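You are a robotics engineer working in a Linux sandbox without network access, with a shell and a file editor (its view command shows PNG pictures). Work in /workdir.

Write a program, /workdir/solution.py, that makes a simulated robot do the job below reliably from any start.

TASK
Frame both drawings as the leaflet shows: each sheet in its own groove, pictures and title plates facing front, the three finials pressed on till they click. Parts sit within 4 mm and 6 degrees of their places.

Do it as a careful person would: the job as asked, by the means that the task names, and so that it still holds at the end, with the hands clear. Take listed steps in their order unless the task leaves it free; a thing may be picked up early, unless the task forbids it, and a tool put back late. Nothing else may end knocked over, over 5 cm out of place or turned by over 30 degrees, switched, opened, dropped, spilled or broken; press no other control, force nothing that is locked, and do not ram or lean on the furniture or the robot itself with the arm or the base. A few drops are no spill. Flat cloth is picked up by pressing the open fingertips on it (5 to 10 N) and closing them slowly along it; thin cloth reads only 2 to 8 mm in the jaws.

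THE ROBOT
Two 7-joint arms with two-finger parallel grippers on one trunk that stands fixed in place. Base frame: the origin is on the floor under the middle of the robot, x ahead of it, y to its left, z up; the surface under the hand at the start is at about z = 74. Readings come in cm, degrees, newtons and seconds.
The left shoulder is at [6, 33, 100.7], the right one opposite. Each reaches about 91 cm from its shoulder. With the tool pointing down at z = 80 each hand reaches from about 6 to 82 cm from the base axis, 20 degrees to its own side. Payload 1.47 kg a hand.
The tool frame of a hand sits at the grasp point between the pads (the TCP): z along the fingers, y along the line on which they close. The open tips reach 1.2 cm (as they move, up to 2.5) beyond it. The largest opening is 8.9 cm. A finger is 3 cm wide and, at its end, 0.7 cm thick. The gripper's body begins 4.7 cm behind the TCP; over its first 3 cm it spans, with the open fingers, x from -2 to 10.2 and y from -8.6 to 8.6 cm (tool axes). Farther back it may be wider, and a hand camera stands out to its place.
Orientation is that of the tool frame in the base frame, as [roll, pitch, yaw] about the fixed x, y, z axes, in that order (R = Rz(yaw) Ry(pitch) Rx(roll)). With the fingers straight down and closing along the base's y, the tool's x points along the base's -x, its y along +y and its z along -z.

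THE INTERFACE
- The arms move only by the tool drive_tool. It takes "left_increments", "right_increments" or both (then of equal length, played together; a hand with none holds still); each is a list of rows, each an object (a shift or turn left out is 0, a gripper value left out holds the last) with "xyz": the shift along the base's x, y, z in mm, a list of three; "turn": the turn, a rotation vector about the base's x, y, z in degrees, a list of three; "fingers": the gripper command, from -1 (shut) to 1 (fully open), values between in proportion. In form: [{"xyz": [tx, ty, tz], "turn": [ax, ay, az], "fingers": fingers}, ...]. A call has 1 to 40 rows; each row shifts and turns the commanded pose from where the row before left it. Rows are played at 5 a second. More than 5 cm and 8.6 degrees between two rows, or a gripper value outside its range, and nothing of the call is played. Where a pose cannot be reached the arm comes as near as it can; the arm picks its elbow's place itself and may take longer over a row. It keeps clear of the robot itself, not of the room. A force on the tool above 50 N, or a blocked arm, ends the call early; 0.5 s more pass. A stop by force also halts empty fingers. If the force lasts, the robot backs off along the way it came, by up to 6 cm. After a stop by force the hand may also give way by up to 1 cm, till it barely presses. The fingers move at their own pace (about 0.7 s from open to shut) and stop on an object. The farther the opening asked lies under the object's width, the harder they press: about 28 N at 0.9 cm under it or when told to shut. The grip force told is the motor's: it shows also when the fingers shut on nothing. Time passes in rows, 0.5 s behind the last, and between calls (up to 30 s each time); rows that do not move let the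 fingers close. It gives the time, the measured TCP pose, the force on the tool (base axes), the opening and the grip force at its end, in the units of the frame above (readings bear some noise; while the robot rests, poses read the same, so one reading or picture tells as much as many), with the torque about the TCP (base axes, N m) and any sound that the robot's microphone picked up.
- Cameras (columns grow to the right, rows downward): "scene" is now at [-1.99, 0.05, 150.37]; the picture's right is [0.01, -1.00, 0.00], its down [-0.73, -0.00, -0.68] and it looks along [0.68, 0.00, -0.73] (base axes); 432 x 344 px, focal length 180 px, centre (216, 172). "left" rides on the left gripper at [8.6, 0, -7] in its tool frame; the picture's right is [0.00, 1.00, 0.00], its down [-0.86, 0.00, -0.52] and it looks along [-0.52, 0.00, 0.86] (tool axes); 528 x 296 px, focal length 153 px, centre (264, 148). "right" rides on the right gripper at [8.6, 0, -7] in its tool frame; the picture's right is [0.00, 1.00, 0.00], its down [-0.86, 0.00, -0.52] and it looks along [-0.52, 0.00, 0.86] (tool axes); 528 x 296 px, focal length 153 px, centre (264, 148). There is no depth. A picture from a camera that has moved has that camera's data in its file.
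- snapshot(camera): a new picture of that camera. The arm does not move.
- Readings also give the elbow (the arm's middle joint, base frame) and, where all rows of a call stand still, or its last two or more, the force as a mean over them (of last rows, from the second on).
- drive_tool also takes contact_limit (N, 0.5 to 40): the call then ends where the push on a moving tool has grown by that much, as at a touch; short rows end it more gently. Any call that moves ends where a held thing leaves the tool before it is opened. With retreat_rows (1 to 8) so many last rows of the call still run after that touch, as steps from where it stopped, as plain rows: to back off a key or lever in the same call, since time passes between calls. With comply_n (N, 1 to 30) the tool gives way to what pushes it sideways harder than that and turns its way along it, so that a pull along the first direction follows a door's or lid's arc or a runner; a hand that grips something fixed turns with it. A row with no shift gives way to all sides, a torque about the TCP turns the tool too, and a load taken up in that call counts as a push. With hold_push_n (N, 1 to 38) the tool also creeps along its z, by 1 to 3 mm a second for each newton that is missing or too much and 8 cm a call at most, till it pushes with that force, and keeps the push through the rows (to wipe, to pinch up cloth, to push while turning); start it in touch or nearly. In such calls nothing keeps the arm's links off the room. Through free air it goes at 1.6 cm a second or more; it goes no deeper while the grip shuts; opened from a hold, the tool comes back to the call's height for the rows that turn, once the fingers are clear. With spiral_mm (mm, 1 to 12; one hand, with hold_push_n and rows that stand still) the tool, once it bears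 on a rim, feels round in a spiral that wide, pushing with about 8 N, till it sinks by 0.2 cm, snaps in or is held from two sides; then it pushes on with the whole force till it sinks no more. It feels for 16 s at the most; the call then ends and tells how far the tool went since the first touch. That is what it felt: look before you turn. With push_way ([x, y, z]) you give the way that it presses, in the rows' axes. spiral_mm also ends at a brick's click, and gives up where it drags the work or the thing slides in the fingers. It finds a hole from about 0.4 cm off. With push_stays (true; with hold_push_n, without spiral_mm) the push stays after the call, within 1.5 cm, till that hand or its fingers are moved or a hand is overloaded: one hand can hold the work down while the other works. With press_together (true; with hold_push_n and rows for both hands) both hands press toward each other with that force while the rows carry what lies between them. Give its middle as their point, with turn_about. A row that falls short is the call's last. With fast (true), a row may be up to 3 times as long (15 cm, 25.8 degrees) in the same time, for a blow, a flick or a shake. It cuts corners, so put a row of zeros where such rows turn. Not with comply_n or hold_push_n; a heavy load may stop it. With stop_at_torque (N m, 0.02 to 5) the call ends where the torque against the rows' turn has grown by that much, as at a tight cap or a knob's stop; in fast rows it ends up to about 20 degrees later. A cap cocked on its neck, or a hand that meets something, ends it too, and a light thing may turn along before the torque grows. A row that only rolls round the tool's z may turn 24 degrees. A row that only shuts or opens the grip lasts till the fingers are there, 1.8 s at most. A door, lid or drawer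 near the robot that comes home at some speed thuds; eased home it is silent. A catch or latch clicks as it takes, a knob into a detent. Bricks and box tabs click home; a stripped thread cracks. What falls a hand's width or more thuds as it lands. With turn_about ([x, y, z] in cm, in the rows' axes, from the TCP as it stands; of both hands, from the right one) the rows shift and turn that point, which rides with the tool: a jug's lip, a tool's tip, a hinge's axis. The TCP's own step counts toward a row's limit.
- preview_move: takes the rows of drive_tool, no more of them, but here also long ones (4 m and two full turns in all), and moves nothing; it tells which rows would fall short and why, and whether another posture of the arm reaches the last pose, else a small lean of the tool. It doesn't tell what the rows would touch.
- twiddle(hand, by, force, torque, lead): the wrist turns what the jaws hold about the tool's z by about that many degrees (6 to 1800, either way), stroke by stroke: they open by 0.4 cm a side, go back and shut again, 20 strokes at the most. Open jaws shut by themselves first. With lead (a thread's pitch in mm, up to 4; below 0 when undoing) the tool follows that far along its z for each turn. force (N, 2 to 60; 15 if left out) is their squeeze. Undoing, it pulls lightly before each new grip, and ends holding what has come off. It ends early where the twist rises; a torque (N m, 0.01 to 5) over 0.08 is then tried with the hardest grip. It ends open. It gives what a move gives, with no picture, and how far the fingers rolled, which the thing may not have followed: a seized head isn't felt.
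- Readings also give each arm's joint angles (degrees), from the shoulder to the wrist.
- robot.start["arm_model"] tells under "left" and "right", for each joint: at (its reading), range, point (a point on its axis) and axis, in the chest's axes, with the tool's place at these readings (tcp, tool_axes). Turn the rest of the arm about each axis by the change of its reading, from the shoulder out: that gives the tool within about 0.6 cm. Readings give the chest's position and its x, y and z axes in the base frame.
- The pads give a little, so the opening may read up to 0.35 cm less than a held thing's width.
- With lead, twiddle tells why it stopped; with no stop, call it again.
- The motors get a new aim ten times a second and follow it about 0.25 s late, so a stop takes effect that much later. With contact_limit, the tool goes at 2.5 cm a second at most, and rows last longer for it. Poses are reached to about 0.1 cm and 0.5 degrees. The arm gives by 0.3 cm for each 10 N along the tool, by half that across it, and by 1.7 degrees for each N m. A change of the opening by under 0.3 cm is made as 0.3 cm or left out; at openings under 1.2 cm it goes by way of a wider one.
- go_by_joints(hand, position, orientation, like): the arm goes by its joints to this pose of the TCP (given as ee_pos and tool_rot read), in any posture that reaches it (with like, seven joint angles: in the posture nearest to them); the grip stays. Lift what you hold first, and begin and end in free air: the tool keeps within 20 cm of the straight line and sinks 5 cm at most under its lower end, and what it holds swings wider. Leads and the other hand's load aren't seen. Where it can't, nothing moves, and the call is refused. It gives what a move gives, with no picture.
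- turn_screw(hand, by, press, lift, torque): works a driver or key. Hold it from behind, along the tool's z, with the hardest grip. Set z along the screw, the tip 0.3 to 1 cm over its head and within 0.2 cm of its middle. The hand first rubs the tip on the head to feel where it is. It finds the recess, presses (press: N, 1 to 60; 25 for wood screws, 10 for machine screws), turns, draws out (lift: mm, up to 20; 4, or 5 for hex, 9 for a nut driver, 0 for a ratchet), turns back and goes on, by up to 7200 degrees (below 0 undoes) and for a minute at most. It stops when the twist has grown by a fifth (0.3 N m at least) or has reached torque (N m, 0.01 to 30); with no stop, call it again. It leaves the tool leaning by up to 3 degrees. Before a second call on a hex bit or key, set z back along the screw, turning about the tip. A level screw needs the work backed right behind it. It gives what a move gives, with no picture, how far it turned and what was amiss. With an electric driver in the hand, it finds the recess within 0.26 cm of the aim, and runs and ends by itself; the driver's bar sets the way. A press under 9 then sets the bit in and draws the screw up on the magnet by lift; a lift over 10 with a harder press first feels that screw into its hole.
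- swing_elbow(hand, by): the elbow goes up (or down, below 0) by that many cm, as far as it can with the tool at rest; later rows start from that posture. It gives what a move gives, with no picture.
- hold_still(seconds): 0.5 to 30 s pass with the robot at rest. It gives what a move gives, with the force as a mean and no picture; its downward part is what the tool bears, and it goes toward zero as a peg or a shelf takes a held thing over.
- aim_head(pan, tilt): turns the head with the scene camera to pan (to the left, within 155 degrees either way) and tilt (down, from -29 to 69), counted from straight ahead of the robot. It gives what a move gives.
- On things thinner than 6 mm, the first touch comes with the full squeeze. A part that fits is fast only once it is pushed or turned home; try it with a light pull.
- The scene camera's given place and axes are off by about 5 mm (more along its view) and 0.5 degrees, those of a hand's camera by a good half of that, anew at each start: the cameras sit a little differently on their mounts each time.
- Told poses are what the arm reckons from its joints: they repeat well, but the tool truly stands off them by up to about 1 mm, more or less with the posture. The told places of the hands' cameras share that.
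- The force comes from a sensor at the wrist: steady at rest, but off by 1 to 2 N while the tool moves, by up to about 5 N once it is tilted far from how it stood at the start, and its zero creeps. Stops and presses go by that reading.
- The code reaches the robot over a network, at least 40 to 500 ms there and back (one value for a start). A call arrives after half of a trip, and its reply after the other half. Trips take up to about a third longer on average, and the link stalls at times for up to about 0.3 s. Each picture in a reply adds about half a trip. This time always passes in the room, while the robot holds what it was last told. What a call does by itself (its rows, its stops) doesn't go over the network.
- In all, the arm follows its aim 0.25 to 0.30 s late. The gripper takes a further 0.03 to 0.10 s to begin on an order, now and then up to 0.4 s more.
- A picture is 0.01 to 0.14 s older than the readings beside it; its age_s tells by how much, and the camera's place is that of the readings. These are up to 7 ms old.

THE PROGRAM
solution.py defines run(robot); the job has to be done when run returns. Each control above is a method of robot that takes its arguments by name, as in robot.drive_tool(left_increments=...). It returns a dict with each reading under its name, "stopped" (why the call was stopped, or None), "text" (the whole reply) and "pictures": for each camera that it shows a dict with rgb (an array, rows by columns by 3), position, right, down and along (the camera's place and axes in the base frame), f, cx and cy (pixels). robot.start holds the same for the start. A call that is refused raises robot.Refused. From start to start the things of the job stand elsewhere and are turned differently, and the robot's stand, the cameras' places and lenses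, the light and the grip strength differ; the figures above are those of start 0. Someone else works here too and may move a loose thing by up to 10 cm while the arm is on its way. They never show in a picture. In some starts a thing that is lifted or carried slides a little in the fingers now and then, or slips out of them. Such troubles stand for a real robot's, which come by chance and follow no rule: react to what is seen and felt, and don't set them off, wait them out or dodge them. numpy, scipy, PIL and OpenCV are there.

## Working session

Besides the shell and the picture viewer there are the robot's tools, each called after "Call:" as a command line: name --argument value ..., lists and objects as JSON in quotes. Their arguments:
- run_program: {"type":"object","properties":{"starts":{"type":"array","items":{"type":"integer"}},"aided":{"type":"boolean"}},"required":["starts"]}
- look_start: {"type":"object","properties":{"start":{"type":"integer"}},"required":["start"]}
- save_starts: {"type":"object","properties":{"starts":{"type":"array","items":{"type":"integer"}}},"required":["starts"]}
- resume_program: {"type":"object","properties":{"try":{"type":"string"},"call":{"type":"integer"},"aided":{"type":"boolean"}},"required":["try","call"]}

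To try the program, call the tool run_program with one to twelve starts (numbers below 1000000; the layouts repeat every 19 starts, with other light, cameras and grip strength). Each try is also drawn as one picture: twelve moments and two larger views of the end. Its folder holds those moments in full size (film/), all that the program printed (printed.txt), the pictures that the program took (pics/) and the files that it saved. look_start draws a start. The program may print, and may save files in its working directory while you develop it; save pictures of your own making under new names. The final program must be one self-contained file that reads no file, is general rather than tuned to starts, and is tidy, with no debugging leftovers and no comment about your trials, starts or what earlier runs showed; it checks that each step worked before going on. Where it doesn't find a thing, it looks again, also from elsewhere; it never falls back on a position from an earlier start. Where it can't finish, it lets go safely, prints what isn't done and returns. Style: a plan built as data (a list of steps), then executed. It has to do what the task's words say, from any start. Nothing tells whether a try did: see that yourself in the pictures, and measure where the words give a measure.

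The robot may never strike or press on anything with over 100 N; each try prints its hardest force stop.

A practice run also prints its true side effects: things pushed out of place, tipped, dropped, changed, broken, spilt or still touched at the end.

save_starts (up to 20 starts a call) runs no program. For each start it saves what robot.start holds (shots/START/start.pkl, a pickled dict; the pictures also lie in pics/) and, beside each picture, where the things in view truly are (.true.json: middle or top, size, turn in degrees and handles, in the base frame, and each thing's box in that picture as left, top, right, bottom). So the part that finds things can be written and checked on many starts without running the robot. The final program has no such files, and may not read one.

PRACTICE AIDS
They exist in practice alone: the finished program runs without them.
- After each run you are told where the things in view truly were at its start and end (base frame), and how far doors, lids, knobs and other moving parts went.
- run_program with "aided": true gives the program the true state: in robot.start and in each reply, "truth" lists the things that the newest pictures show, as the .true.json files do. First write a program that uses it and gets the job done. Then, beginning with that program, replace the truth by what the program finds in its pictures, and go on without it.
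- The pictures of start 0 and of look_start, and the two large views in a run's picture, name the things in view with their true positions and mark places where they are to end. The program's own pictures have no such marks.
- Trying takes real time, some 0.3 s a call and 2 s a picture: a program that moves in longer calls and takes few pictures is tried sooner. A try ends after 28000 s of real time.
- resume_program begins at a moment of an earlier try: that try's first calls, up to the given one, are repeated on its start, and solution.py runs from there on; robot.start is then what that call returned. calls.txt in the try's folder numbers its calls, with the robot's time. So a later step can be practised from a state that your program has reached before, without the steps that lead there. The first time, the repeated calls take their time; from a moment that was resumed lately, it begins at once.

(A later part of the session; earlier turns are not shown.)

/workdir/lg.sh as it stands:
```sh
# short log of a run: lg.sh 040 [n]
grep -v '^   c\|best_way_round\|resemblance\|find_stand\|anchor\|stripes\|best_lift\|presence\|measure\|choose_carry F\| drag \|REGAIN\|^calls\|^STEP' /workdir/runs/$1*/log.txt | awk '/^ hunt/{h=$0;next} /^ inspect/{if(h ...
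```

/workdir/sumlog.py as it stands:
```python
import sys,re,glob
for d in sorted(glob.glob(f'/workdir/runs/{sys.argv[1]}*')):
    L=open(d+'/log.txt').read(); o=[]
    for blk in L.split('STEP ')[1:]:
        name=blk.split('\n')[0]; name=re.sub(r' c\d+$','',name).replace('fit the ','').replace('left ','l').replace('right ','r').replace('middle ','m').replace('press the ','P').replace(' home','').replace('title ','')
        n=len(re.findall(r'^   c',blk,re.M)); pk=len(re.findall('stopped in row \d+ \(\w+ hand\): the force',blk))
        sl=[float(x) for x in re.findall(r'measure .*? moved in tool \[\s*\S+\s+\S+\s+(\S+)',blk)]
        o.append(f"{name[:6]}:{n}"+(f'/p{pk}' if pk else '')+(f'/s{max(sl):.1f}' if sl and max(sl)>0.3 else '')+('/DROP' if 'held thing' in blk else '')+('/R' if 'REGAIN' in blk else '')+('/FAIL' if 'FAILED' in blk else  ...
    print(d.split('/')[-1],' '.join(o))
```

Call:
run_program --starts '[83,84,85,86,87,88,89,90,91,92,93,94]'

```text
start 83: the program ran to its end; ended at 837 s after 535 calls; force stops 0; side effects: none; picture: runs/063_start83/film.png
truly, at the start (base frame, cm): frame plinth middle [57.2, -3.0, 75.2], turned -26.0 degrees; end post middle [64.0, 24.0, 82.9], turned -90.0 degrees; middle post middle [64.0, 18.2, 82.9], turned -90.0 degrees; end post middle [63.3, -31.7, 82.9], turned 87.0 degrees; glazing pane middle [60.5, 34.0, 81.1], turned -90.0 degrees; window mount middle [55.8, 34.0, 81.2], turned -90.0 degrees; pot study middle [51.5, 34.0, 81.1], turned -90.0 degrees; backing board middle [65.0, 34.0, 81.1], turned -90.0 degrees; gold title plate middle [51.5, 24.0, 76.4], turned -90.0 degrees; glazing pane middle [59.2, -41.5, 81.1], turned -93.0 degrees; window mount middle [54.6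, -41.2, 81.2], turned -93.0 degrees; leaf study middle [50.3, -41.0, 81.1], turned -93.0 degrees; backing board middle [63.7, -41.7, 81.1], turned -93.0 degrees; silver title plate middle [50.8, -31.0, 76.4], turned -93.0 degrees; top rail middle [61.6, -25.7, 77.2], turned -3.0 degrees; finial middle [57.0, 24.0, 77.3], turned -90.0 degrees
truly, at the end (base frame, cm): frame plinth middle [51.0, -3.8, 75.2], turned -85.0 degrees; end post middle [51.4, 8.5, 83.5], turned -84.0 degrees; middle post middle [52.4, -3.7, 83.5], turned 95.0 degrees; end post middle [53.4, -15.8, 83.5], turned 96.0 degrees; glazing pane middle [51.0, 2.3, 83.2], turned -85.0 degrees; window mount middle [51.6, 2.5, 83.2], turned -85.0 degrees; pot study middle [52.2, 2.5, 83.2], turned -85.0 degrees; gold title plate middle [47.3, 2.1, 76.8], turned -85.0 degrees; glazing pane middle [52.0, -9.9, 83.2], turned -85.0 degrees; window mount middle [52.6, -9.7, 83.2], turned -85.0 degrees; leaf study middle [53.2, -9.7, 83.2], turned -85.0 degrees; silver title plate middle [48.4, -10.1, 76.8], turned -85.0 degrees; top rail middle [52.4, -3.6, 90.6], turned -85.0 degrees; finial middle [51.4, 8.5, 92.7], turned -131.0 degrees; right frame board middle [61.1, -35.6, 75.3], turned -93.0 degrees
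The frame is built.
calls 535 views 110 cpu 54

start 84: the program ran to its end; ended at 699 s after 473 calls; force stops 0; side effects: none; picture: runs/063_start84/film.png
truly, at the start (base frame, cm): frame plinth middle [68.9, -17.1, 75.2], turned -3.0 degrees; end post middle [74.0, 19.0, 82.9], turned -90.0 degrees; middle post middle [74.0, 13.2, 82.9], turned -90.0 degrees; end post middle [74.0, -33.0, 82.9], turned 90.0 degrees; glazing pane middle [70.5, 29.0, 81.1], turned -90.0 degrees; window mount middle [65.8, 29.0, 81.2], turned -90.0 degrees; pot study middle [61.5, 29.0, 81.1], turned -90.0 degrees; backing board middle [75.0, 29.0, 81.1], turned -90.0 degrees; gold title plate middle [61.5, 19.0, 76.4], turned -90.0 degrees; glazing pane middle [70.5, -43.0, 81.1], turned -90.0 degrees; window mount middle [65.8, -43.0, 81.2], turned -90.0 degrees; leaf study middle [61.5, -43.0, 81.1], turned -90.0 degrees; backing board middle [75.0, -43.0, 81.1], turned -90.0 degrees; silver title plate middle [61.5, -33.0, 76.4], turned -90.0 degrees; top rail middle [72.0, -27.1, 77.2], turned 0.0 degrees; finial middle [67.0, 19.0, 77.3], turned -90.0 degrees
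truly, at the end (base frame, cm): frame plinth middle [54.2, -7.0, 75.2], turned -89.0 degrees; end post middle [55.3, 5.2, 83.5], turned -89.0 degrees; middle post middle [55.6, -7.0, 83.5], turned -88.0 degrees; end post middle [55.9, -19.2, 83.5], turned 90.0 degrees; glazing pane middle [54.5, -1.0, 83.2], turned -89.0 degrees; window mount middle [55.2, -0.9, 83.2], turned -89.0 degrees; pot study middle [55.8, -0.9, 83.2], turned -89.0 degrees; gold title plate middle [51.0, -1.0, 76.8], turned -89.0 degrees; glazing pane middle [54.8, -13.2, 83.2], turned -88.0 degrees; window mount middle [55.5, -13.1, 83.2], turned -88.0 degrees; leaf study middle [56.1, -13.2, 83.2], turned -88.0 degrees; silver title plate middle [51.3, -13.2, 76.8], turned -89.0 degrees; top rail middle [55.7, -7.0, 90.6], turned -89.0 degrees; finial middle [55.3, 5.2, 92.7], turned -134.0 degrees; finial middle [55.6, -7.0, 92.7], turned -89.0 degrees; finial middle [55.9, -19.2, 92.7], turned -89.0 degrees
The frame is built.
calls 473 views 106 cpu 60

start 85: the program ran to its end; ended at 3790 s after 1377 calls; force stops 0; side effects: none; picture: runs/063_start85/film.png
truly, at the start (base frame, cm): frame plinth middle [61.3, 0.5, 75.2], turned -178.0 degrees; end post middle [68.4, 24.0, 82.9], turned -92.0 degrees; middle post middle [68.2, 18.2, 82.9], turned -92.0 degrees; end post middle [61.6, -45.2, 82.5], turned -78.0 degrees; glazing pane middle [65.4, 34.1, 81.1], turned -92.0 degrees; window mount middle [60.7, 34.3, 81.2], turned -92.0 degrees; pot study middle [56.4, 34.5, 81.1], turned -92.0 degrees; backing board middle [69.9, 33.9, 81.1], turned -92.0 degrees; gold title plate middle [56.0, 24.5, 76.4], turned -92.0 degrees; glazing pane middle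 [65.5, -38.0, 81.1], turned -90.0 degrees; window mount middle [61.0, -37.9, 81.2], turned -90.0 degrees; leaf study middle [56.5, -38.0, 81.1], turned -90.0 degrees; backing board middle [70.0, -38.0, 81.1], turned -90.0 degrees; silver title plate middle [56.5, -28.0, 76.4], turned -90.0 degrees; top rail middle [67.0, -22.1, 77.2], turned 0.0 degrees; finial middle [61.6, 22.3, 76.7], turned -37.0 degrees
truly, at the end (base frame, cm): frame plinth middle [53.7, -2.0, 75.2], turned -94.0 degrees; end post middle [56.0, 10.1, 83.5], turned -94.0 degrees; middle post middle [38.2, 32.0, 75.1], turned 180.0 degrees; end post middle [54.2, -14.2, 83.5], turned 86.0 degrees; glazing pane middle [65.4, 34.1, 81.1], turned -92.0 degrees; window mount middle [60.7, 34.3, 81.2], turned -92.0 degrees; pot study middle [56.4, 34.5, 81.1], turned -92.0 degrees; backing board middle [69.9, 33.9, 81.1], turned -92.0 degrees; gold title plate middle [55.9, 24.5, 76.4], turned -92.0 degrees; glazing pane middle [65.5, -38.0, 81.1], turned -90.0 degrees; window mount middle [60.7, -37.9, 81.1], turned -90.0 degrees; leaf study middle [56.5, -38.0, 81.1], turned -90.0 degrees; backing board middle [70.0, -38.0, 81.1], turned -90.0 degrees; silver title plate middle [56.5, -28.0, 76.4], turned -90.0 degrees; top rail middle [67.0, -22.1, 77.2], turned 0.0 degrees; finial middle [62.0, -28.0, 77.3], turned -90.0 degrees
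fit the middle post: the middle post does not go in
fit the middle post: the middle post does not go in
fit the middle post: the left hand lost the middle post
fit the middle post: the left hand lost what it held
fit the middle post: the middle post does not come to lie well
fit the middle post: the middle post does not come to lie well
fit the middle post: the middle post does not come to lie well
fit the middle post: the left hand lost what it held
fit the middle post: the left hand lost what it held
fit the middle post: the middle post does not come to lie well
fit the middle post: the middle post does not come to lie well
fit the middle post: the middle post does not come to lie well
Not done: fit the middle post; fit the left backing; fit the right backing; fit the left drawing; fit the right drawing; fit the left mount; fit the right mount; fit the left pane; fit the right pane; fit the top rail; fit the right finial; fit the left finial; fit the middle finial; fit the left title plate; fit the right title plate; take the hands clear
calls 1377 views 233 cpu 3841

start 86: the program ran to its end; ended at 988 s after 568 calls; force stops 0; side effects: none; picture: runs/063_start86/film.png
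truly, at the start (base frame, cm): frame plinth middle [66.5, 3.8, 75.2], turned 101.0 degrees; end post middle [68.7, 30.5, 82.9], turned -91.0 degrees; middle post middle [68.6, 24.7, 82.9], turned -91.0 degrees; end post middle [69.0, -23.0, 82.9], turned 90.0 degrees; glazing pane middle [65.3, 40.6, 81.1], turned -91.0 degrees; window mount middle [60.6, 40.6, 81.2], turned -91.0 degrees; pot study middle [56.3, 40.7, 81.1], turned -91.0 degrees; backing board middle [69.8, 40.5, 81.1], turned -91.0 degrees; gold title plate middle [56.2, 30.7, 76.4], turned -91.0 degrees; glazing pane middle [65.5, -33.0, 81.1], turned -90.0 degrees; window mount middle [60.8, -33.0, 81.2], turned -90.0 degrees; leaf study middle [56.5, -33.0, 81.1], turned -90.0 degrees; backing board middle [70.0, -33.0, 81.1], turned -90.0 degrees; silver title plate middle [56.5, -23.0, 76.4], turned -90.0 degrees; top rail middle [67.0, -17.1, 77.2], turned 0.0 degrees; finial middle [63.0, 30.2, 76.7], turned -9.0 degrees
truly, at the end (base frame, cm): frame plinth middle [54.0, 3.7, 75.2], turned -93.0 degrees; end post middle [56.0, 15.9, 83.5], turned -93.0 degrees; middle post middle [55.4, 3.6, 83.5], turned -93.0 degrees; end post middle [54.9, -8.5, 83.5], turned 88.0 degrees; glazing pane middle [54.8, 9.9, 83.2], turned -93.0 degrees; window mount middle [55.4, 9.8, 83.2], turned -93.0 degrees; pot study middle [56.0, 9.8, 83.2], turned -93.0 degrees; gold title plate middle [51.2, 9.9, 76.8], turned -92.0 degrees; glazing pane middle [54.3, -2.4, 83.2], turned -92.0 degrees; window mount middle [54.8, -2.4, 83.2], turned -92.0 degrees; leaf study middle [55.4, -2.4, 83.2], turned -92.0 degrees; silver title plate middle [50.6, -2.3, 76.8], turned -92.0 degrees; top rail middle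 [55.4, 3.6, 90.6], turned -93.0 degrees; finial middle [54.9, -8.5, 92.7], turned -49.0 degrees
set the plinth ready: the plinth is not where it was
The frame is built.
calls 568 views 121 cpu 264

start 87: the program ran to its end; ended at 1090 s after 635 calls; force stops 0; side effects: none; picture: runs/063_start87/film.png
truly, at the start (base frame, cm): frame plinth middle [65.9, 0.1, 75.2], turned -152.0 degrees; end post middle [68.0, 28.2, 82.9], turned -94.0 degrees; middle post middle [67.6, 22.4, 82.9], turned -94.0 degrees; end post middle [69.0, -23.0, 82.9], turned 90.0 degrees; glazing pane middle [65.1, 38.4, 81.1], turned -94.0 degrees; window mount middle [60.8, 38.7, 81.2], turned -94.0 degrees; pot study middle [56.2, 39.0, 81.1], turned -94.0 degrees; backing board middle [69.6, 38.1, 81.1], turned -94.0 degrees; gold title plate middle [55.5, 29.0, 76.4], turned -94.0 degrees; glazing pane middle [65.5, -33.0, 81.1], turned -90.0 degrees; window mount middle [60.8, -33.0, 81.2], turned -90.0 degrees; leaf study middle [56.5, -33.0, 81.1], turned -90.0 degrees; backing board middle [70.0, -33.0, 81.1], turned -90.0 degrees; silver title plate middle [56.5, -23.0, 76.4], turned -90.0 degrees; top rail middle [67.0, -17.1, 77.2], turned 0.0 degrees; finial middle [61.4, 30.9, 76.7], turned 28.0 degrees
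truly, at the end (base frame, cm): frame plinth middle [54.0, 2.7, 75.2], turned -92.0 degrees; end post middle [55.9, 14.8, 83.5], turned -92.0 degrees; middle post middle [55.4, 2.6, 83.5], turned -92.0 degrees; end post middle [55.0, -9.5, 83.5], turned 88.0 degrees; glazing pane middle [54.7, 8.8, 83.2], turned -92.0 degrees; window mount middle [55.3, 8.8, 83.2], turned -92.0 degrees; pot study middle [55.9, 8.8, 83.2], turned -92.0 degrees; gold title plate middle [51.1, 8.9, 76.8], turned -92.0 degrees; glazing pane middle [54.2, -3.4, 83.2], turned -92.0 degrees; window mount middle [54.9, -3.5, 83.2], turned -92.0 degrees; leaf study middle [55.5, -3.5, 83.2], turned -92.0 degrees; silver title plate middle [50.7, -3.2, 76.8], turned -91.0 degrees; top rail middle [55.5, 2.6, 90.6], turned -92.0 degrees
set the plinth ready: the plinth is not where it was
fit the left title plate: the left title plate does not go in
The frame is built.
calls 635 views 119 cpu 77

start 88: the program ran to its end; ended at 995 s after 611 calls; force stops 0; side effects: none; picture: runs/063_start88/film.png
truly, at the start (base frame, cm): frame plinth middle [59.9, 6.3, 75.2], turned 3.0 degrees; end post middle [64.0, 24.0, 82.9], turned -90.0 degrees; middle post middle [64.0, 18.2, 82.9], turned -90.0 degrees; end post middle [64.1, -30.1, 82.9], turned 91.0 degrees; glazing pane middle [60.5, 34.0, 81.1], turned -90.0 degrees; window mount middle [55.8, 34.0, 81.2], turned -90.0 degrees; pot study middle [51.5, 34.0, 81.1], turned -90.0 degrees; backing board middle [65.0, 34.0, 81.1], turned -90.0 degrees; gold title plate middle [51.5, 24.0, 76.4], turned -90.0 degrees; glazing pane middle [60.8, -40.2, 81.1], turned -89.0 degrees; window mount middle [56.1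, -40.3, 81.2], turned -89.0 degrees; leaf study middle [51.8, -40.4, 81.1], turned -89.0 degrees; backing board middle [65.3, -40.1, 81.1], turned -89.0 degrees; silver title plate middle [51.6, -30.4, 76.4], turned -89.0 degrees; top rail middle [62.0, -24.3, 77.2], turned 1.0 degrees; finial middle [57.0, 24.0, 77.3], turned -90.0 degrees
truly, at the end (base frame, cm): frame plinth middle [52.0, -3.0, 75.2], turned -88.0 degrees; end post middle [53.0, 9.3, 83.5], turned -89.0 degrees; middle post middle [53.4, -2.9, 83.5], turned -89.0 degrees; end post middle [53.8, -15.1, 83.5], turned 93.0 degrees; glazing pane middle [52.3, 3.2, 83.2], turned -88.0 degrees; window mount middle [52.9, 3.2, 83.2], turned -88.0 degrees; pot study middle [53.5, 3.2, 83.2], turned -88.0 degrees; gold title plate middle [48.7, 3.1, 76.8], turned -88.0 degrees; glazing pane middle [52.7, -9.1, 83.2], turned -88.0 degrees; window mount middle [53.2, -9.0, 83.2], turned -88.0 degrees; leaf study middle [53.9, -9.0, 83.2], turned -88.0 degrees; silver title plate middle [49.0, -9.1, 76.8], turned -88.0 degrees; top rail middle [53.4, -2.9, 90.6], turned -88.0 degrees
fit the left title plate: the left title plate does not go in
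fit the left title plate: the right hand lost what it held
The frame is built.
calls 611 views 126 cpu 101

start 89: the program ran to its end; ended at 1134 s after 646 calls; force stops 0; side effects: none; picture: runs/063_start89/film.png
truly, at the start (base frame, cm): frame plinth middle [57.0, 4.3, 75.2], turned -8.0 degrees; end post middle [64.0, 24.0, 82.9], turned -90.0 degrees; middle post middle [64.0, 18.2, 82.9], turned -90.0 degrees; end post middle [64.0, -28.0, 82.9], turned 90.0 degrees; glazing pane middle [60.5, 34.0, 81.1], turned -90.0 degrees; window mount middle [55.8, 34.0, 81.2], turned -90.0 degrees; pot study middle [51.5, 34.0, 81.1], turned -90.0 degrees; backing board middle [65.0, 34.0, 81.1], turned -90.0 degrees; gold title plate middle [51.5, 24.0, 76.4], turned -90.0 degrees; glazing pane middle [60.5, -38.0, 81.1], turned -90.0 degrees; window mount middle [55.8, -38.0, 81.2], turned -90.0 degrees; leaf study middle [51.5, -38.0, 81.1], turned -90.0 degrees; backing board middle [65.0, -38.0, 81.1], turned -90.0 degrees; silver title plate middle [51.5, -28.0, 76.4], turned -90.0 degrees; top rail middle [62.0, -22.1, 77.2], turned 0.0 degrees; finial middle [56.7, 22.6, 76.7], turned 49.0 degrees
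truly, at the end (base frame, cm): frame plinth middle [51.8, -2.0, 75.2], turned -86.0 degrees; end post middle [52.3, 10.3, 83.5], turned -85.0 degrees; middle post middle [53.3, -1.9, 83.5], turned -87.0 degrees; end post middle [54.2, -14.1, 83.5], turned 95.0 degrees; glazing pane middle [51.9, 4.1, 83.2], turned -86.0 degrees; window mount middle [52.5, 4.1, 83.2], turned -86.0 degrees; pot study middle [53.1, 4.2, 83.2], turned -86.0 degrees; gold title plate middle [48.3, 3.9, 76.8], turned -86.0 degrees; glazing pane middle [52.8, -8.0, 83.2], turned -85.0 degrees; window mount middle [53.4, -8.1, 83.2], turned -85.0 degrees; leaf study middle [54.1, -8.0, 83.2], turned -85.0 degrees; silver title plate middle [49.2, -8.3, 76.8], turned -85.0 degrees; top rail middle [53.3, -1.9, 90.6], turned -86.0 degrees; finial middle [52.3, 10.3, 92.7], turned -46.0 degrees; finial middle [53.3, -1.9, 92.7], turned -16.0 degrees
fit the left finial: the left finial is not where it was
fit the left finial: the left finial is not where it was
fit the left finial: the left finial cannot be taken as it lies
fit the right title plate: the left hand lost what it held
fit the right title plate: the left hand lost what it held
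The frame is built.
calls 646 views 152 cpu 283

start 90: the program ran to its end; ended at 733 s after 502 calls; force stops 0; side effects: none; picture: runs/063_start90/film.png
truly, at the start (base frame, cm): frame plinth middle [59.7, -3.0, 75.2], turned 8.0 degrees; end post middle [63.3, 24.7, 82.9], turned -93.0 degrees; middle post middle [62.9, 19.0, 82.9], turned -93.0 degrees; end post middle [62.7, -28.5, 82.9], turned 94.0 degrees; glazing pane middle [60.4, 34.9, 81.1], turned -93.0 degrees; window mount middle [55.7, 35.2, 81.2], turned -93.0 degrees; pot study middle [51.4, 35.5, 81.1], turned -93.0 degrees; backing board middle [64.9, 34.7, 81.1], turned -93.0 degrees; gold title plate middle [50.8, 25.5, 76.4], turned -93.0 degrees; glazing pane middle [60.0, -38.7, 81.1], turned -86.0 degrees; window mount middle [55.3, -39.1, 81.2], turned -86.0 degrees; leaf study middle [51.0, -39.4, 81.1], turned -86.0 degrees; backing board middle [64.5, -38.4, 81.1], turned -86.0 degrees; silver title plate middle [50.3, -29.4, 76.4], turned -86.0 degrees; top rail middle [60.3, -22.8, 77.2], turned 4.0 degrees; finial middle [58.0, 23.9, 76.7], turned -136.0 degrees
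truly, at the end (base frame, cm): frame plinth middle [50.9, -2.0, 75.2], turned -87.0 degrees; end post middle [51.8, 10.2, 83.5], turned -89.0 degrees; middle post middle [52.3, -2.0, 83.5], turned -88.0 degrees; end post middle [52.9, -14.2, 83.5], turned 94.0 degrees; glazing pane middle [51.1, 4.1, 83.2], turned -88.0 degrees; window mount middle [51.8, 4.1, 83.2], turned -87.0 degrees; pot study middle [52.4, 4.1, 83.2], turned -87.0 degrees; gold title plate middle [47.5, 3.9, 76.8], turned -87.0 degrees; glazing pane middle [51.7, -8.2, 83.2], turned -87.0 degrees; window mount middle [52.3, -8.1, 83.2], turned -87.0 degrees; leaf study middle [52.9, -8.1, 83.2], turned -87.0 degrees; silver title plate middle [48.1, -8.3, 76.8], turned -88.0 degrees; top rail middle [52.4, -2.0, 90.6], turned -87.0 degrees; finial middle [51.8, 10.2, 92.7], turned -50.0 degrees; finial middle [52.3, -2.0, 92.7], turned -88.0 degrees; finial middle [52.9, -14.2, 92.7], turned -72.0 degrees
set the plinth ready: the plinth is not where it was
The frame is built.
calls 502 views 111 cpu 72

start 91: the program ran to its end; ended at 1115 s after 595 calls; force stops 0; side effects: none; picture: runs/063_start91/film.png
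truly, at the start (base frame, cm): frame plinth middle [57.7, -5.6, 75.2], turned -17.0 degrees; end post middle [64.0, 27.1, 82.9], turned -88.0 degrees; middle post middle [64.2, 21.3, 82.9], turned -88.0 degrees; end post middle [63.2, -29.5, 82.9], turned 93.0 degrees; glazing pane middle [60.1, 36.9, 81.1], turned -88.0 degrees; window mount middle [55.4, 36.7, 81.2], turned -88.0 degrees; pot study middle [51.1, 36.6, 81.1], turned -88.0 degrees; backing board middle [64.6, 37.1, 81.1], turned -88.0 degrees; gold title plate middle [51.5, 26.6, 76.4], turned -88.0 degrees; glazing pane middle [60.2, -39.7, 81.1], turned -87.0 degrees; window mount middle [55.5, -39.9, 81.2], turned -87.0 degrees; leaf study middle [51.2, -40.1, 81.1], turned -87.0 degrees; backing board middle [64.7, -39.5, 81.1], turned -87.0 degrees; silver title plate middle [50.7, -30.2, 76.4], turned -87.0 degrees; top rail middle [60.9, -23.7, 77.2], turned 3.0 degrees; finial middle [58.5, 28.5, 76.7], turned 38.0 degrees
truly, at the end (base frame, cm): frame plinth middle [51.3, -1.2, 75.2], turned -88.0 degrees; end post middle [52.4, 11.0, 83.5], turned -88.0 degrees; middle post middle [52.8, -1.1, 83.5], turned -88.0 degrees; end post middle [53.2, -13.3, 83.5], turned 92.0 degrees; glazing pane middle [51.6, 4.9, 83.2], turned -88.0 degrees; window mount middle [52.3, 4.9, 83.2], turned -88.0 degrees; pot study middle [52.8, 4.9, 83.2], turned -88.0 degrees; gold title plate middle [48.0, 4.7, 76.8], turned -88.0 degrees; glazing pane middle [52.0, -7.3, 83.2], turned -88.0 degrees; window mount middle [52.7, -7.3, 83.2], turned -88.0 degrees; leaf study middle [53.3, -7.2, 83.2], turned -88.0 degrees; silver title plate middle [48.4, -7.4, 76.8], turned -88.0 degrees; top rail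 middle [52.8, -1.1, 90.6], turned -88.0 degrees; finial middle [52.4, 11.0, 92.7], turned -98.0 degrees
set the plinth ready: the plinth is not where it was
fit the right post: the right hand lost what it held
The frame is built.
calls 595 views 128 cpu 208

start 92: the program ran to its end; ended at 1160 s after 547 calls; force stops 0; side effects: none; picture: runs/063_start92/film.png
truly, at the start (base frame, cm): frame plinth middle [58.6, -7.4, 75.2], turned -145.0 degrees; end post middle [64.1, 20.7, 82.9], turned -89.0 degrees; middle post middle [64.2, 14.9, 82.9], turned -89.0 degrees; end post middle [64.0, -33.0, 82.9], turned 90.0 degrees; glazing pane middle [60.5, 30.6, 81.1], turned -89.0 degrees; window mount middle [55.8, 30.5, 81.2], turned -89.0 degrees; pot study middle [51.5, 30.5, 81.1], turned -89.0 degrees; backing board middle [65.0, 30.7, 81.1], turned -89.0 degrees; gold title plate middle [51.6, 20.5, 76.4], turned -89.0 degrees; glazing pane middle [60.5, -43.0, 81.1], turned -90.0 degrees; window mount middle [55.8, -43.0, 81.2], turned -90.0 degrees; leaf study middle [51.5, -43.0, 81.1], turned -90.0 degrees; backing board middle [65.0, -43.0, 81.1], turned -90.0 degrees; silver title plate middle [51.5, -33.0, 76.4], turned -90.0 degrees; top rail middle [62.0, -27.1, 77.2], turned 0.0 degrees; finial middle [58.7, 22.8, 76.7], turned 40.0 degrees
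truly, at the end (base frame, cm): frame plinth middle [52.0, -6.4, 75.2], turned -98.0 degrees; end post middle [54.9, 5.5, 83.5], turned -99.0 degrees; middle post middle [53.4, -6.6, 83.5], turned -97.0 degrees; end post middle [51.7, -18.7, 83.5], turned 82.0 degrees; glazing pane middle [53.2, -0.4, 83.2], turned -97.0 degrees; window mount middle [53.8, -0.6, 83.2], turned -97.0 degrees; pot study middle [54.5, -0.7, 83.2], turned -97.0 degrees; gold title plate middle [49.7, 0.1, 76.8], turned -97.0 degrees; glazing pane middle [51.6, -12.5, 83.2], turned -98.0 degrees; window mount middle [52.2, -12.6, 83.2], turned -98.0 degrees; leaf study middle [52.8, -12.7, 83.2], turned -98.0 degrees; silver title plate middle [48.1, -12.1, 76.8], turned -97.0 degrees; top rail middle [53.3, -6.6, 90.6], turned -97.0 degrees; finial middle [54.9, 5.5, 92.7], turned -71.0 degrees; finial middle [53.4, -6.6, 92.7], turned 123.0 degrees; finial middle [51.7, -18.7, 92.7], turned -83.0 degrees
set the plinth ready: the plinth is not where it was
The frame is built.
calls 547 views 122 cpu 193

start 93: the program ran to its end; ended at 974 s after 524 calls; force stops 0; side effects: none; picture: runs/063_start93/film.png
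truly, at the start (base frame, cm): frame plinth middle [67.4, -5.2, 75.2], turned 44.0 degrees; end post middle [69.0, 19.0, 82.9], turned -90.0 degrees; middle post middle [69.0, 13.2, 82.9], turned -90.0 degrees; end post middle [68.9, -33.1, 82.9], turned 92.0 degrees; glazing pane middle [65.5, 29.0, 81.1], turned -90.0 degrees; window mount middle [60.8, 29.0, 81.2], turned -90.0 degrees; pot study middle [56.5, 29.0, 81.1], turned -90.0 degrees; backing board middle [70.0, 29.0, 81.1], turned -90.0 degrees; gold title plate middle [56.5, 19.0, 76.4], turned -90.0 degrees; glazing pane middle [65.7, -43.1, 81.1], turned -88.0 degrees; window mount middle [61.0, -43.3, 81.2], turned -88.0 degrees; leaf study middle [56.7, -43.4, 81.1], turned -88.0 degrees; backing board middle [70.2, -43.0, 81.1], turned -88.0 degrees; silver title plate middle [56.4, -33.4, 76.4], turned -88.0 degrees; top rail middle [66.7, -27.2, 77.2], turned 2.0 degrees; finial middle [62.0, 19.0, 77.3], turned -90.0 degrees
truly, at the end (base frame, cm): frame plinth middle [54.0, -7.1, 75.2], turned -83.0 degrees; end post middle [54.0, 5.1, 83.5], turned -84.0 degrees; middle post middle [55.4, -6.9, 83.5], turned -82.0 degrees; end post middle [56.9, -19.0, 83.5], turned 97.0 degrees; glazing pane middle [53.8, -1.1, 83.2], turned -83.0 degrees; window mount middle [54.4, -1.0, 83.2], turned -83.0 degrees; pot study middle [55.0, -0.8, 83.2], turned -83.0 degrees; gold title plate middle [50.2, -1.4, 76.8], turned -83.0 degrees; glazing pane middle [55.2, -13.1, 83.2], turned -83.0 degrees; window mount middle [55.9, -13.1, 83.2], turned -83.0 degrees; leaf study middle [56.4, -13.0, 83.2], turned -83.0 degrees; silver title plate middle [51.6, -13.5, 76.8], turned -83.0 degrees; top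 rail middle [55.4, -7.0, 90.6], turned -83.0 degrees; finial middle [54.0, 5.1, 92.7], turned -143.0 degrees; finial middle [55.4, -6.9, 92.7], turned -50.0 degrees; finial middle [56.9, -19.0, 92.7], turned 89.0 degrees
set the plinth ready: the plinth is not where it was
set the plinth ready: the plinth is not where it was
The frame is built.
calls 524 views 118 cpu 106

start 94: the program ran to its end; ended at 903 s after 502 calls; force stops 0; side effects: none; picture: runs/063_start94/film.png
truly, at the start (base frame, cm): frame plinth middle [60.9, 2.2, 75.2], turned -62.0 degrees; end post middle [64.0, 29.0, 82.9], turned -90.0 degrees; middle post middle [55.5, 47.8, 82.6], turned 56.0 degrees; end post middle [63.9, -25.0, 82.9], turned 89.0 degrees; glazing pane middle [60.5, 39.0, 81.1], turned -90.0 degrees; window mount middle [55.8, 39.0, 81.2], turned -90.0 degrees; pot study middle [51.5, 39.0, 81.1], turned -90.0 degrees; backing board middle [65.0, 39.0, 81.1], turned -90.0 degrees; gold title plate middle [51.5, 29.0, 76.4], turned -90.0 degrees; glazing pane middle [60.2, -35.0, 81.1], turned -91.0 degrees; window mount middle [55.6, -34.9, 81.2], turned -91.0 degrees; leaf study middle [51.2, -34.8, 81.1], turned -91.0 degrees; backing board middle [64.7, -35.0, 81.1], turned -91.0 degrees; silver title plate middle [51.4, -24.8, 76.4], turned -91.0 degrees; top rail middle [62.0, -19.1, 77.2], turned -1.0 degrees; finial middle [58.9, 27.7, 76.7], turned 29.0 degrees
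truly, at the end (base frame, cm): frame plinth middle [51.7, 1.9, 75.2], turned -89.0 degrees; end post middle [53.0, 14.1, 83.5], turned -89.0 degrees; middle post middle [53.1, 2.0, 83.5], turned -90.0 degrees; end post middle [53.3, -10.2, 83.5], turned 91.0 degrees; glazing pane middle [52.1, 8.1, 83.2], turned -90.0 degrees; window mount middle [52.7, 8.1, 83.2], turned -90.0 degrees; pot study middle [53.4, 8.1, 83.2], turned -90.0 degrees; gold title plate middle [48.5, 8.0, 76.8], turned -89.0 degrees; glazing pane middle [52.3, -4.1, 83.2], turned -89.0 degrees; window mount middle [52.9, -4.1, 83.2], turned -89.0 degrees; leaf study middle [53.5, -4.1, 83.2], turned -89.0 degrees; silver title plate middle [48.7, -4.1, 76.8], turned -89.0 degrees; top rail middle [53.1, 1.9, 90.6], turned -89.0 degrees; finial middle [53.0, 14.1, 92.7], turned 71.0 degrees; finial middle [53.1, 2.0, 92.7], turned -105.0 degrees
The frame is built.
calls 502 views 113 cpu 191
```

```bash
cd /workdir; python3 sumlog.py 063 2>/dev/null | cut -c1-220 | head -60; ./lg.sh 063_start85 90
```

```text
063_start83 find t:23 set th:9 lpost:27/p3 rpost:21/p1 mpost:63/p13 lbacki:20/p1 rbacki:22/p1 ldrawi:21 rdrawi:21 lmount:21 rmount:21 lpane:22 rpane:22 top ra:19 rfinia:28/p2 lfinia:28/p2 mfinia:27/p2 lplate:34/p5 rplate
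063_start84 find t:25 set th:11 lpost:21/p1 rpost:21/p1 mpost:22/p1 lbacki:20/p1 rbacki:22/p1 ldrawi:21 rdrawi:21 lmount:22 rmount:22 lpane:21/s0.9 rpane:21 top ra:19 rfinia:26/p2 lfinia:28/p1 mfinia:28/p2 lplate:17 rpla
063_start85 find t:23 set th:20/DROP lpost:20/p1 rpost:28/p2 mpost:234/p48/DROP/R/FAIL mpost:363/p21/DROP/R/FAIL mpost:434/p25/DROP/R/FAIL
063_start86 find t:23 set th:15/R lpost:22/p1 rpost:21/p1 mpost:21/p1 lbacki:23/p2 rbacki:21/p1 ldrawi:21 rdrawi:22 lmount:21 rmount:21 lpane:22 rpane:21/s0.8 top ra:19 rfinia:48/p3 lfinia:64/p3 mfinia:28/p2 lplate:36/p5
063_start87 find t:23 set th:23/DROP/R lpost:20/p1 rpost:21/p1 mpost:27/p3 lbacki:20/p1 rbacki:21/p1 ldrawi:21 rdrawi:24/p1 lmount:21 rmount:24/p1 lpane:22 rpane:25/p1 top ra:19/s0.4 rfinia:27/p2 lfinia:37/p1 mfinia:28/p
063_start88 find t:23 set th:10 lpost:21/p1/s2.0 rpost:21/p1 mpost:21/p1/s2.2 lbacki:20/p1 rbacki:21/p1 ldrawi:22 rdrawi:21 lmount:21 rmount:22 lpane:21/s0.8 rpane:21 top ra:19 rfinia:26/p2 lfinia:28/p2 mfinia:28/p2 lpla
063_start89 find t:23 set th:10 lpost:21/p1 rpost:21/p1 mpost:21/p1 lbacki:20/p1/s2.1 rbacki:21/p1 ldrawi:22/s1.4 rdrawi:21 lmount:21 rmount:22 lpane:21 rpane:21 top ra:19 rfinia:28/p2 lfinia:39/R/FAIL mfinia:29/p2 lfini
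063_start90 find t:23 set th:22/DROP/R lpost:21/p1/s2.3 rpost:21/p1 mpost:21/p1 lbacki:20/p1 rbacki:21/p1 ldrawi:21 rdrawi:21 lmount:21 rmount:22 lpane:22 rpane:21 top ra:19 rfinia:27/p2 lfinia:33/p2 mfinia:26/p2 lplate:
063_start91 find t:23 set th:21/R lpost:27/p3 rpost:42/p1/DROP/R mpost:21/p1 lbacki:20/p1 rbacki:21/p1 ldrawi:21 rdrawi:21 lmount:21 rmount:22 lpane:22 rpane:21/s0.6 top ra:19 rfinia:26/p2 lfinia:63/p3 mfinia:32/p1 lplat
063_start92 find t:23 set th:21/DROP/R lpost:21/p1 rpost:21/p1 mpost:21/p1 lbacki:20/p1 rbacki:24/p2 ldrawi:21 rdrawi:22 lmount:22 rmount:21 lpane:21 rpane:21 top ra:19 rfinia:26/p2 lfinia:48/p3 mfinia:32/p1 lplate:19/p1
063_start93 find t:23 set th:44/p1/R lpost:21/p1 rpost:21/p1 mpost:21/p1 lbacki:20/p1 rbacki:21/p1 ldrawi:21 rdrawi:21 lmount:21 rmount:22 lpane:22 rpane:21 top ra:19 rfinia:30/p1/s0.4 lfinia:27/p2 mfinia:34/p2 lplate:17
063_start94 find t:23 set th:9 lpost:21/p1 rpost:21/p1/s2.0 mpost:25/p1 lbacki:20/p1 rbacki:21/p1 ldrawi:21 rdrawi:21 lmount:21 rmount:21 lpane:21 rpane:21 top ra:19 rfinia:28/p2 lfinia:47/p3 mfinia:26/p2 lplate:20/p1 rp
 learn_mount [-0.45 0.34 0.1 0.42 0.15 0.04]
 learn_mount [-0.1 0.18 -0.09 -0.14 -0.02 -0.07]
 learn_mount [ 0.14 0.01 0.09 -0.06 0.35 -0.18]
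DONE find the kit
DONE set the plinth ready
 choose_carry left cost 2.5 hold 0 w 3.0 cam 88 lean 0 -> 86 0 False
 insert left post height -0.06
 seated left post share 0.73 len 59 off [0.06 0. 0.06] 0.6
DONE fit the left post
 hunt right post 0.71 [ 61.57 -45.12 82.46] up [-0.15 -0.02 0.99]
 inspect right post True 
 choose_carry right cost 15.3 hold 8 w 3.0 cam -81 lean 9 -> 86 0 False
 insert right post height 0.00
 seated right post share 0.72 len 54 off [-0.1 0.01 -0.11] 0.5
DONE fit the right post
 choose_carry left cost 3.9 hold 0 w 3.0 cam 88 lean 0 -> 86 0 False
 !insert: the middle post does not go in
 !insert: the middle post does not go in
 hunt middle post 0.05 [84.24 -5.4 82.59] up [0. 0. 1.]
 inspect middle post False 
 hunt middle post 0.72 [37.56 49.19 75.08] up [-1. 0. -0.]
 inspect middle post True 
 choose_carry left cost 26.2 hold 4 w 3.0 cam 74 lean 0 -> -0 0 True
FAILED fit the middle post
 hunt middle post 0.83 [37.43 48.96 75.11] up [-1. -0. -0.]
 inspect middle post True 
 choose_carry left cost 26.1 hold 4 w 3.0 cam 74 lean 0 -> -0 0 True
 inspect middle post True 
 choose_carry left cost 28.2 hold 8 w 3.0 cam 1 lean 30 -> 0 30 True
 inspect middle post True 
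 choose_carry left cost 29.7 hold 11 w 3.0 cam 0 lean 30 -> 0 30 True
 inspect middle post True 
 choose_carry left cost 28.3 hold 8 w 3.0 cam 0 lean 30 -> 0 30 True
 inspect middle post True 
 choose_carry left cost 29.7 hold 11 w 3.0 cam 0 lean 30 -> 0 30 True
 inspect middle post True 
 choose_carry left cost 29.7 hold 11 w 3.0 cam 0 lean 30 -> 0 30 True
 inspect middle post True 
 choose_carry left cost 28.2 hold 8 w 3.0 cam 0 lean 30 -> 0 30 True
 inspect middle post True 
 choose_carry left cost 29.7 hold 11 w 3.0 cam -0 lean 30 -> 0 30 True
 inspect middle post True 
 choose_carry left cost 28.3 hold 8 w 3.0 cam 0 lean 30 -> 0 30 True
 inspect middle post True 
 choose_carry left cost 28.3 hold 8 w 3.0 cam 1 lean 30 -> 0 30 True
 inspect middle post True 
 choose_carry left cost 29.9 hold 11 w 3.0 cam 0 lean 30 -> 0 30 True
 inspect middle post True 
 choose_carry left cost 29.7 hold 11 w 3.0 cam 0 lean 30 -> 0 30 True
 inspect middle post True 
 choose_carry left cost 29.7 hold 11 w 3.0 cam 0 lean 30 -> 0 30 True
 inspect middle post True 
 choose_carry left cost 28.2 hold 8 w 3.0 cam 1 lean 30 -> 0 30 True
 inspect middle post True 
 choose_carry left cost 29.7 hold 11 w 3.0 cam -0 lean 30 -> 0 30 True
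 inspect middle post True 
 choose_carry left cost 28.3 hold 8 w 3.0 cam -0 lean 30 -> 0 30 True
 inspect middle post True 
 choose_carry left cost 29.6 hold 8 w 3.0 cam 0 lean 30 -> 0 30 True
 inspect middle post True 
 choose_carry left cost 31.3 hold 11 w 3.0 cam -0 lean 30 -> -0 30 True
 inspect middle post True 
 choose_carry left cost 28.3 hold 8 w 3.0 cam -0 lean 30 -> 0 30 True
 inspect middle post True 
 choose_carry left cost 29.7 hold 11 w 3.0 cam 0 lean 30 -> 0 30 True
 inspect middle post True 
 choose_carry left cost 28.2 hold 8 w 3.0 cam 0 lean 30 -> 0 30 True
 inspect middle post True 
 choose_carry left cost 29.7 hold 11 w 3.0 cam 0 lean 30 -> 0 30 True
FAILED fit the middle post
 hunt middle post 0.75 [37.64 32.05 75.11] up [-1. 0. 0.]
 inspect middle post True 
 choose_carry left cost 29.7 hold 11 w 3.0 cam 0 lean 30 -> 0 30 True
 inspect middle post True 
 choose_carry left cost 29.7 hold 11 w 3.0 cam 0 lean 30 -> 0 30 True
 inspect middle post True 
 choose_carry left cost 29.7 hold 11 w 3.0 cam 0 lean 30 -> 0 30 True
 inspect middle post True 
 choose_carry left cost 29.7 hold 11 w 3.0 cam 0 lean 30 -> 0 30 True
 inspect middle post True 
 choose_carry left cost 29.7 hold 11 w 3.0 cam -0 lean 30 -> 0 30 True
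 hunt middle post 0.75 [37.88 31.85 75.11] up [-1. 0. -0.]
 inspect middle post True 
 choose_carry left cost 31.7 hold 4 w 3.0 cam 0 lean 0 -> -0 0 True
 inspect middle post True 
 choose_carry left cost 28.3 hold 8 w 3.0 cam 0 lean 30 -> 0 30 True
 inspect middle post True 
 choose_carry left cost 29.7 hold 11 w 3.0 cam 0 lean 30 -> 0 30 True
 inspect middle post True 
 choose_carry left cost 29.7 hold 11 w 3.0 cam -0 lean 30 -> 0 30 True
```

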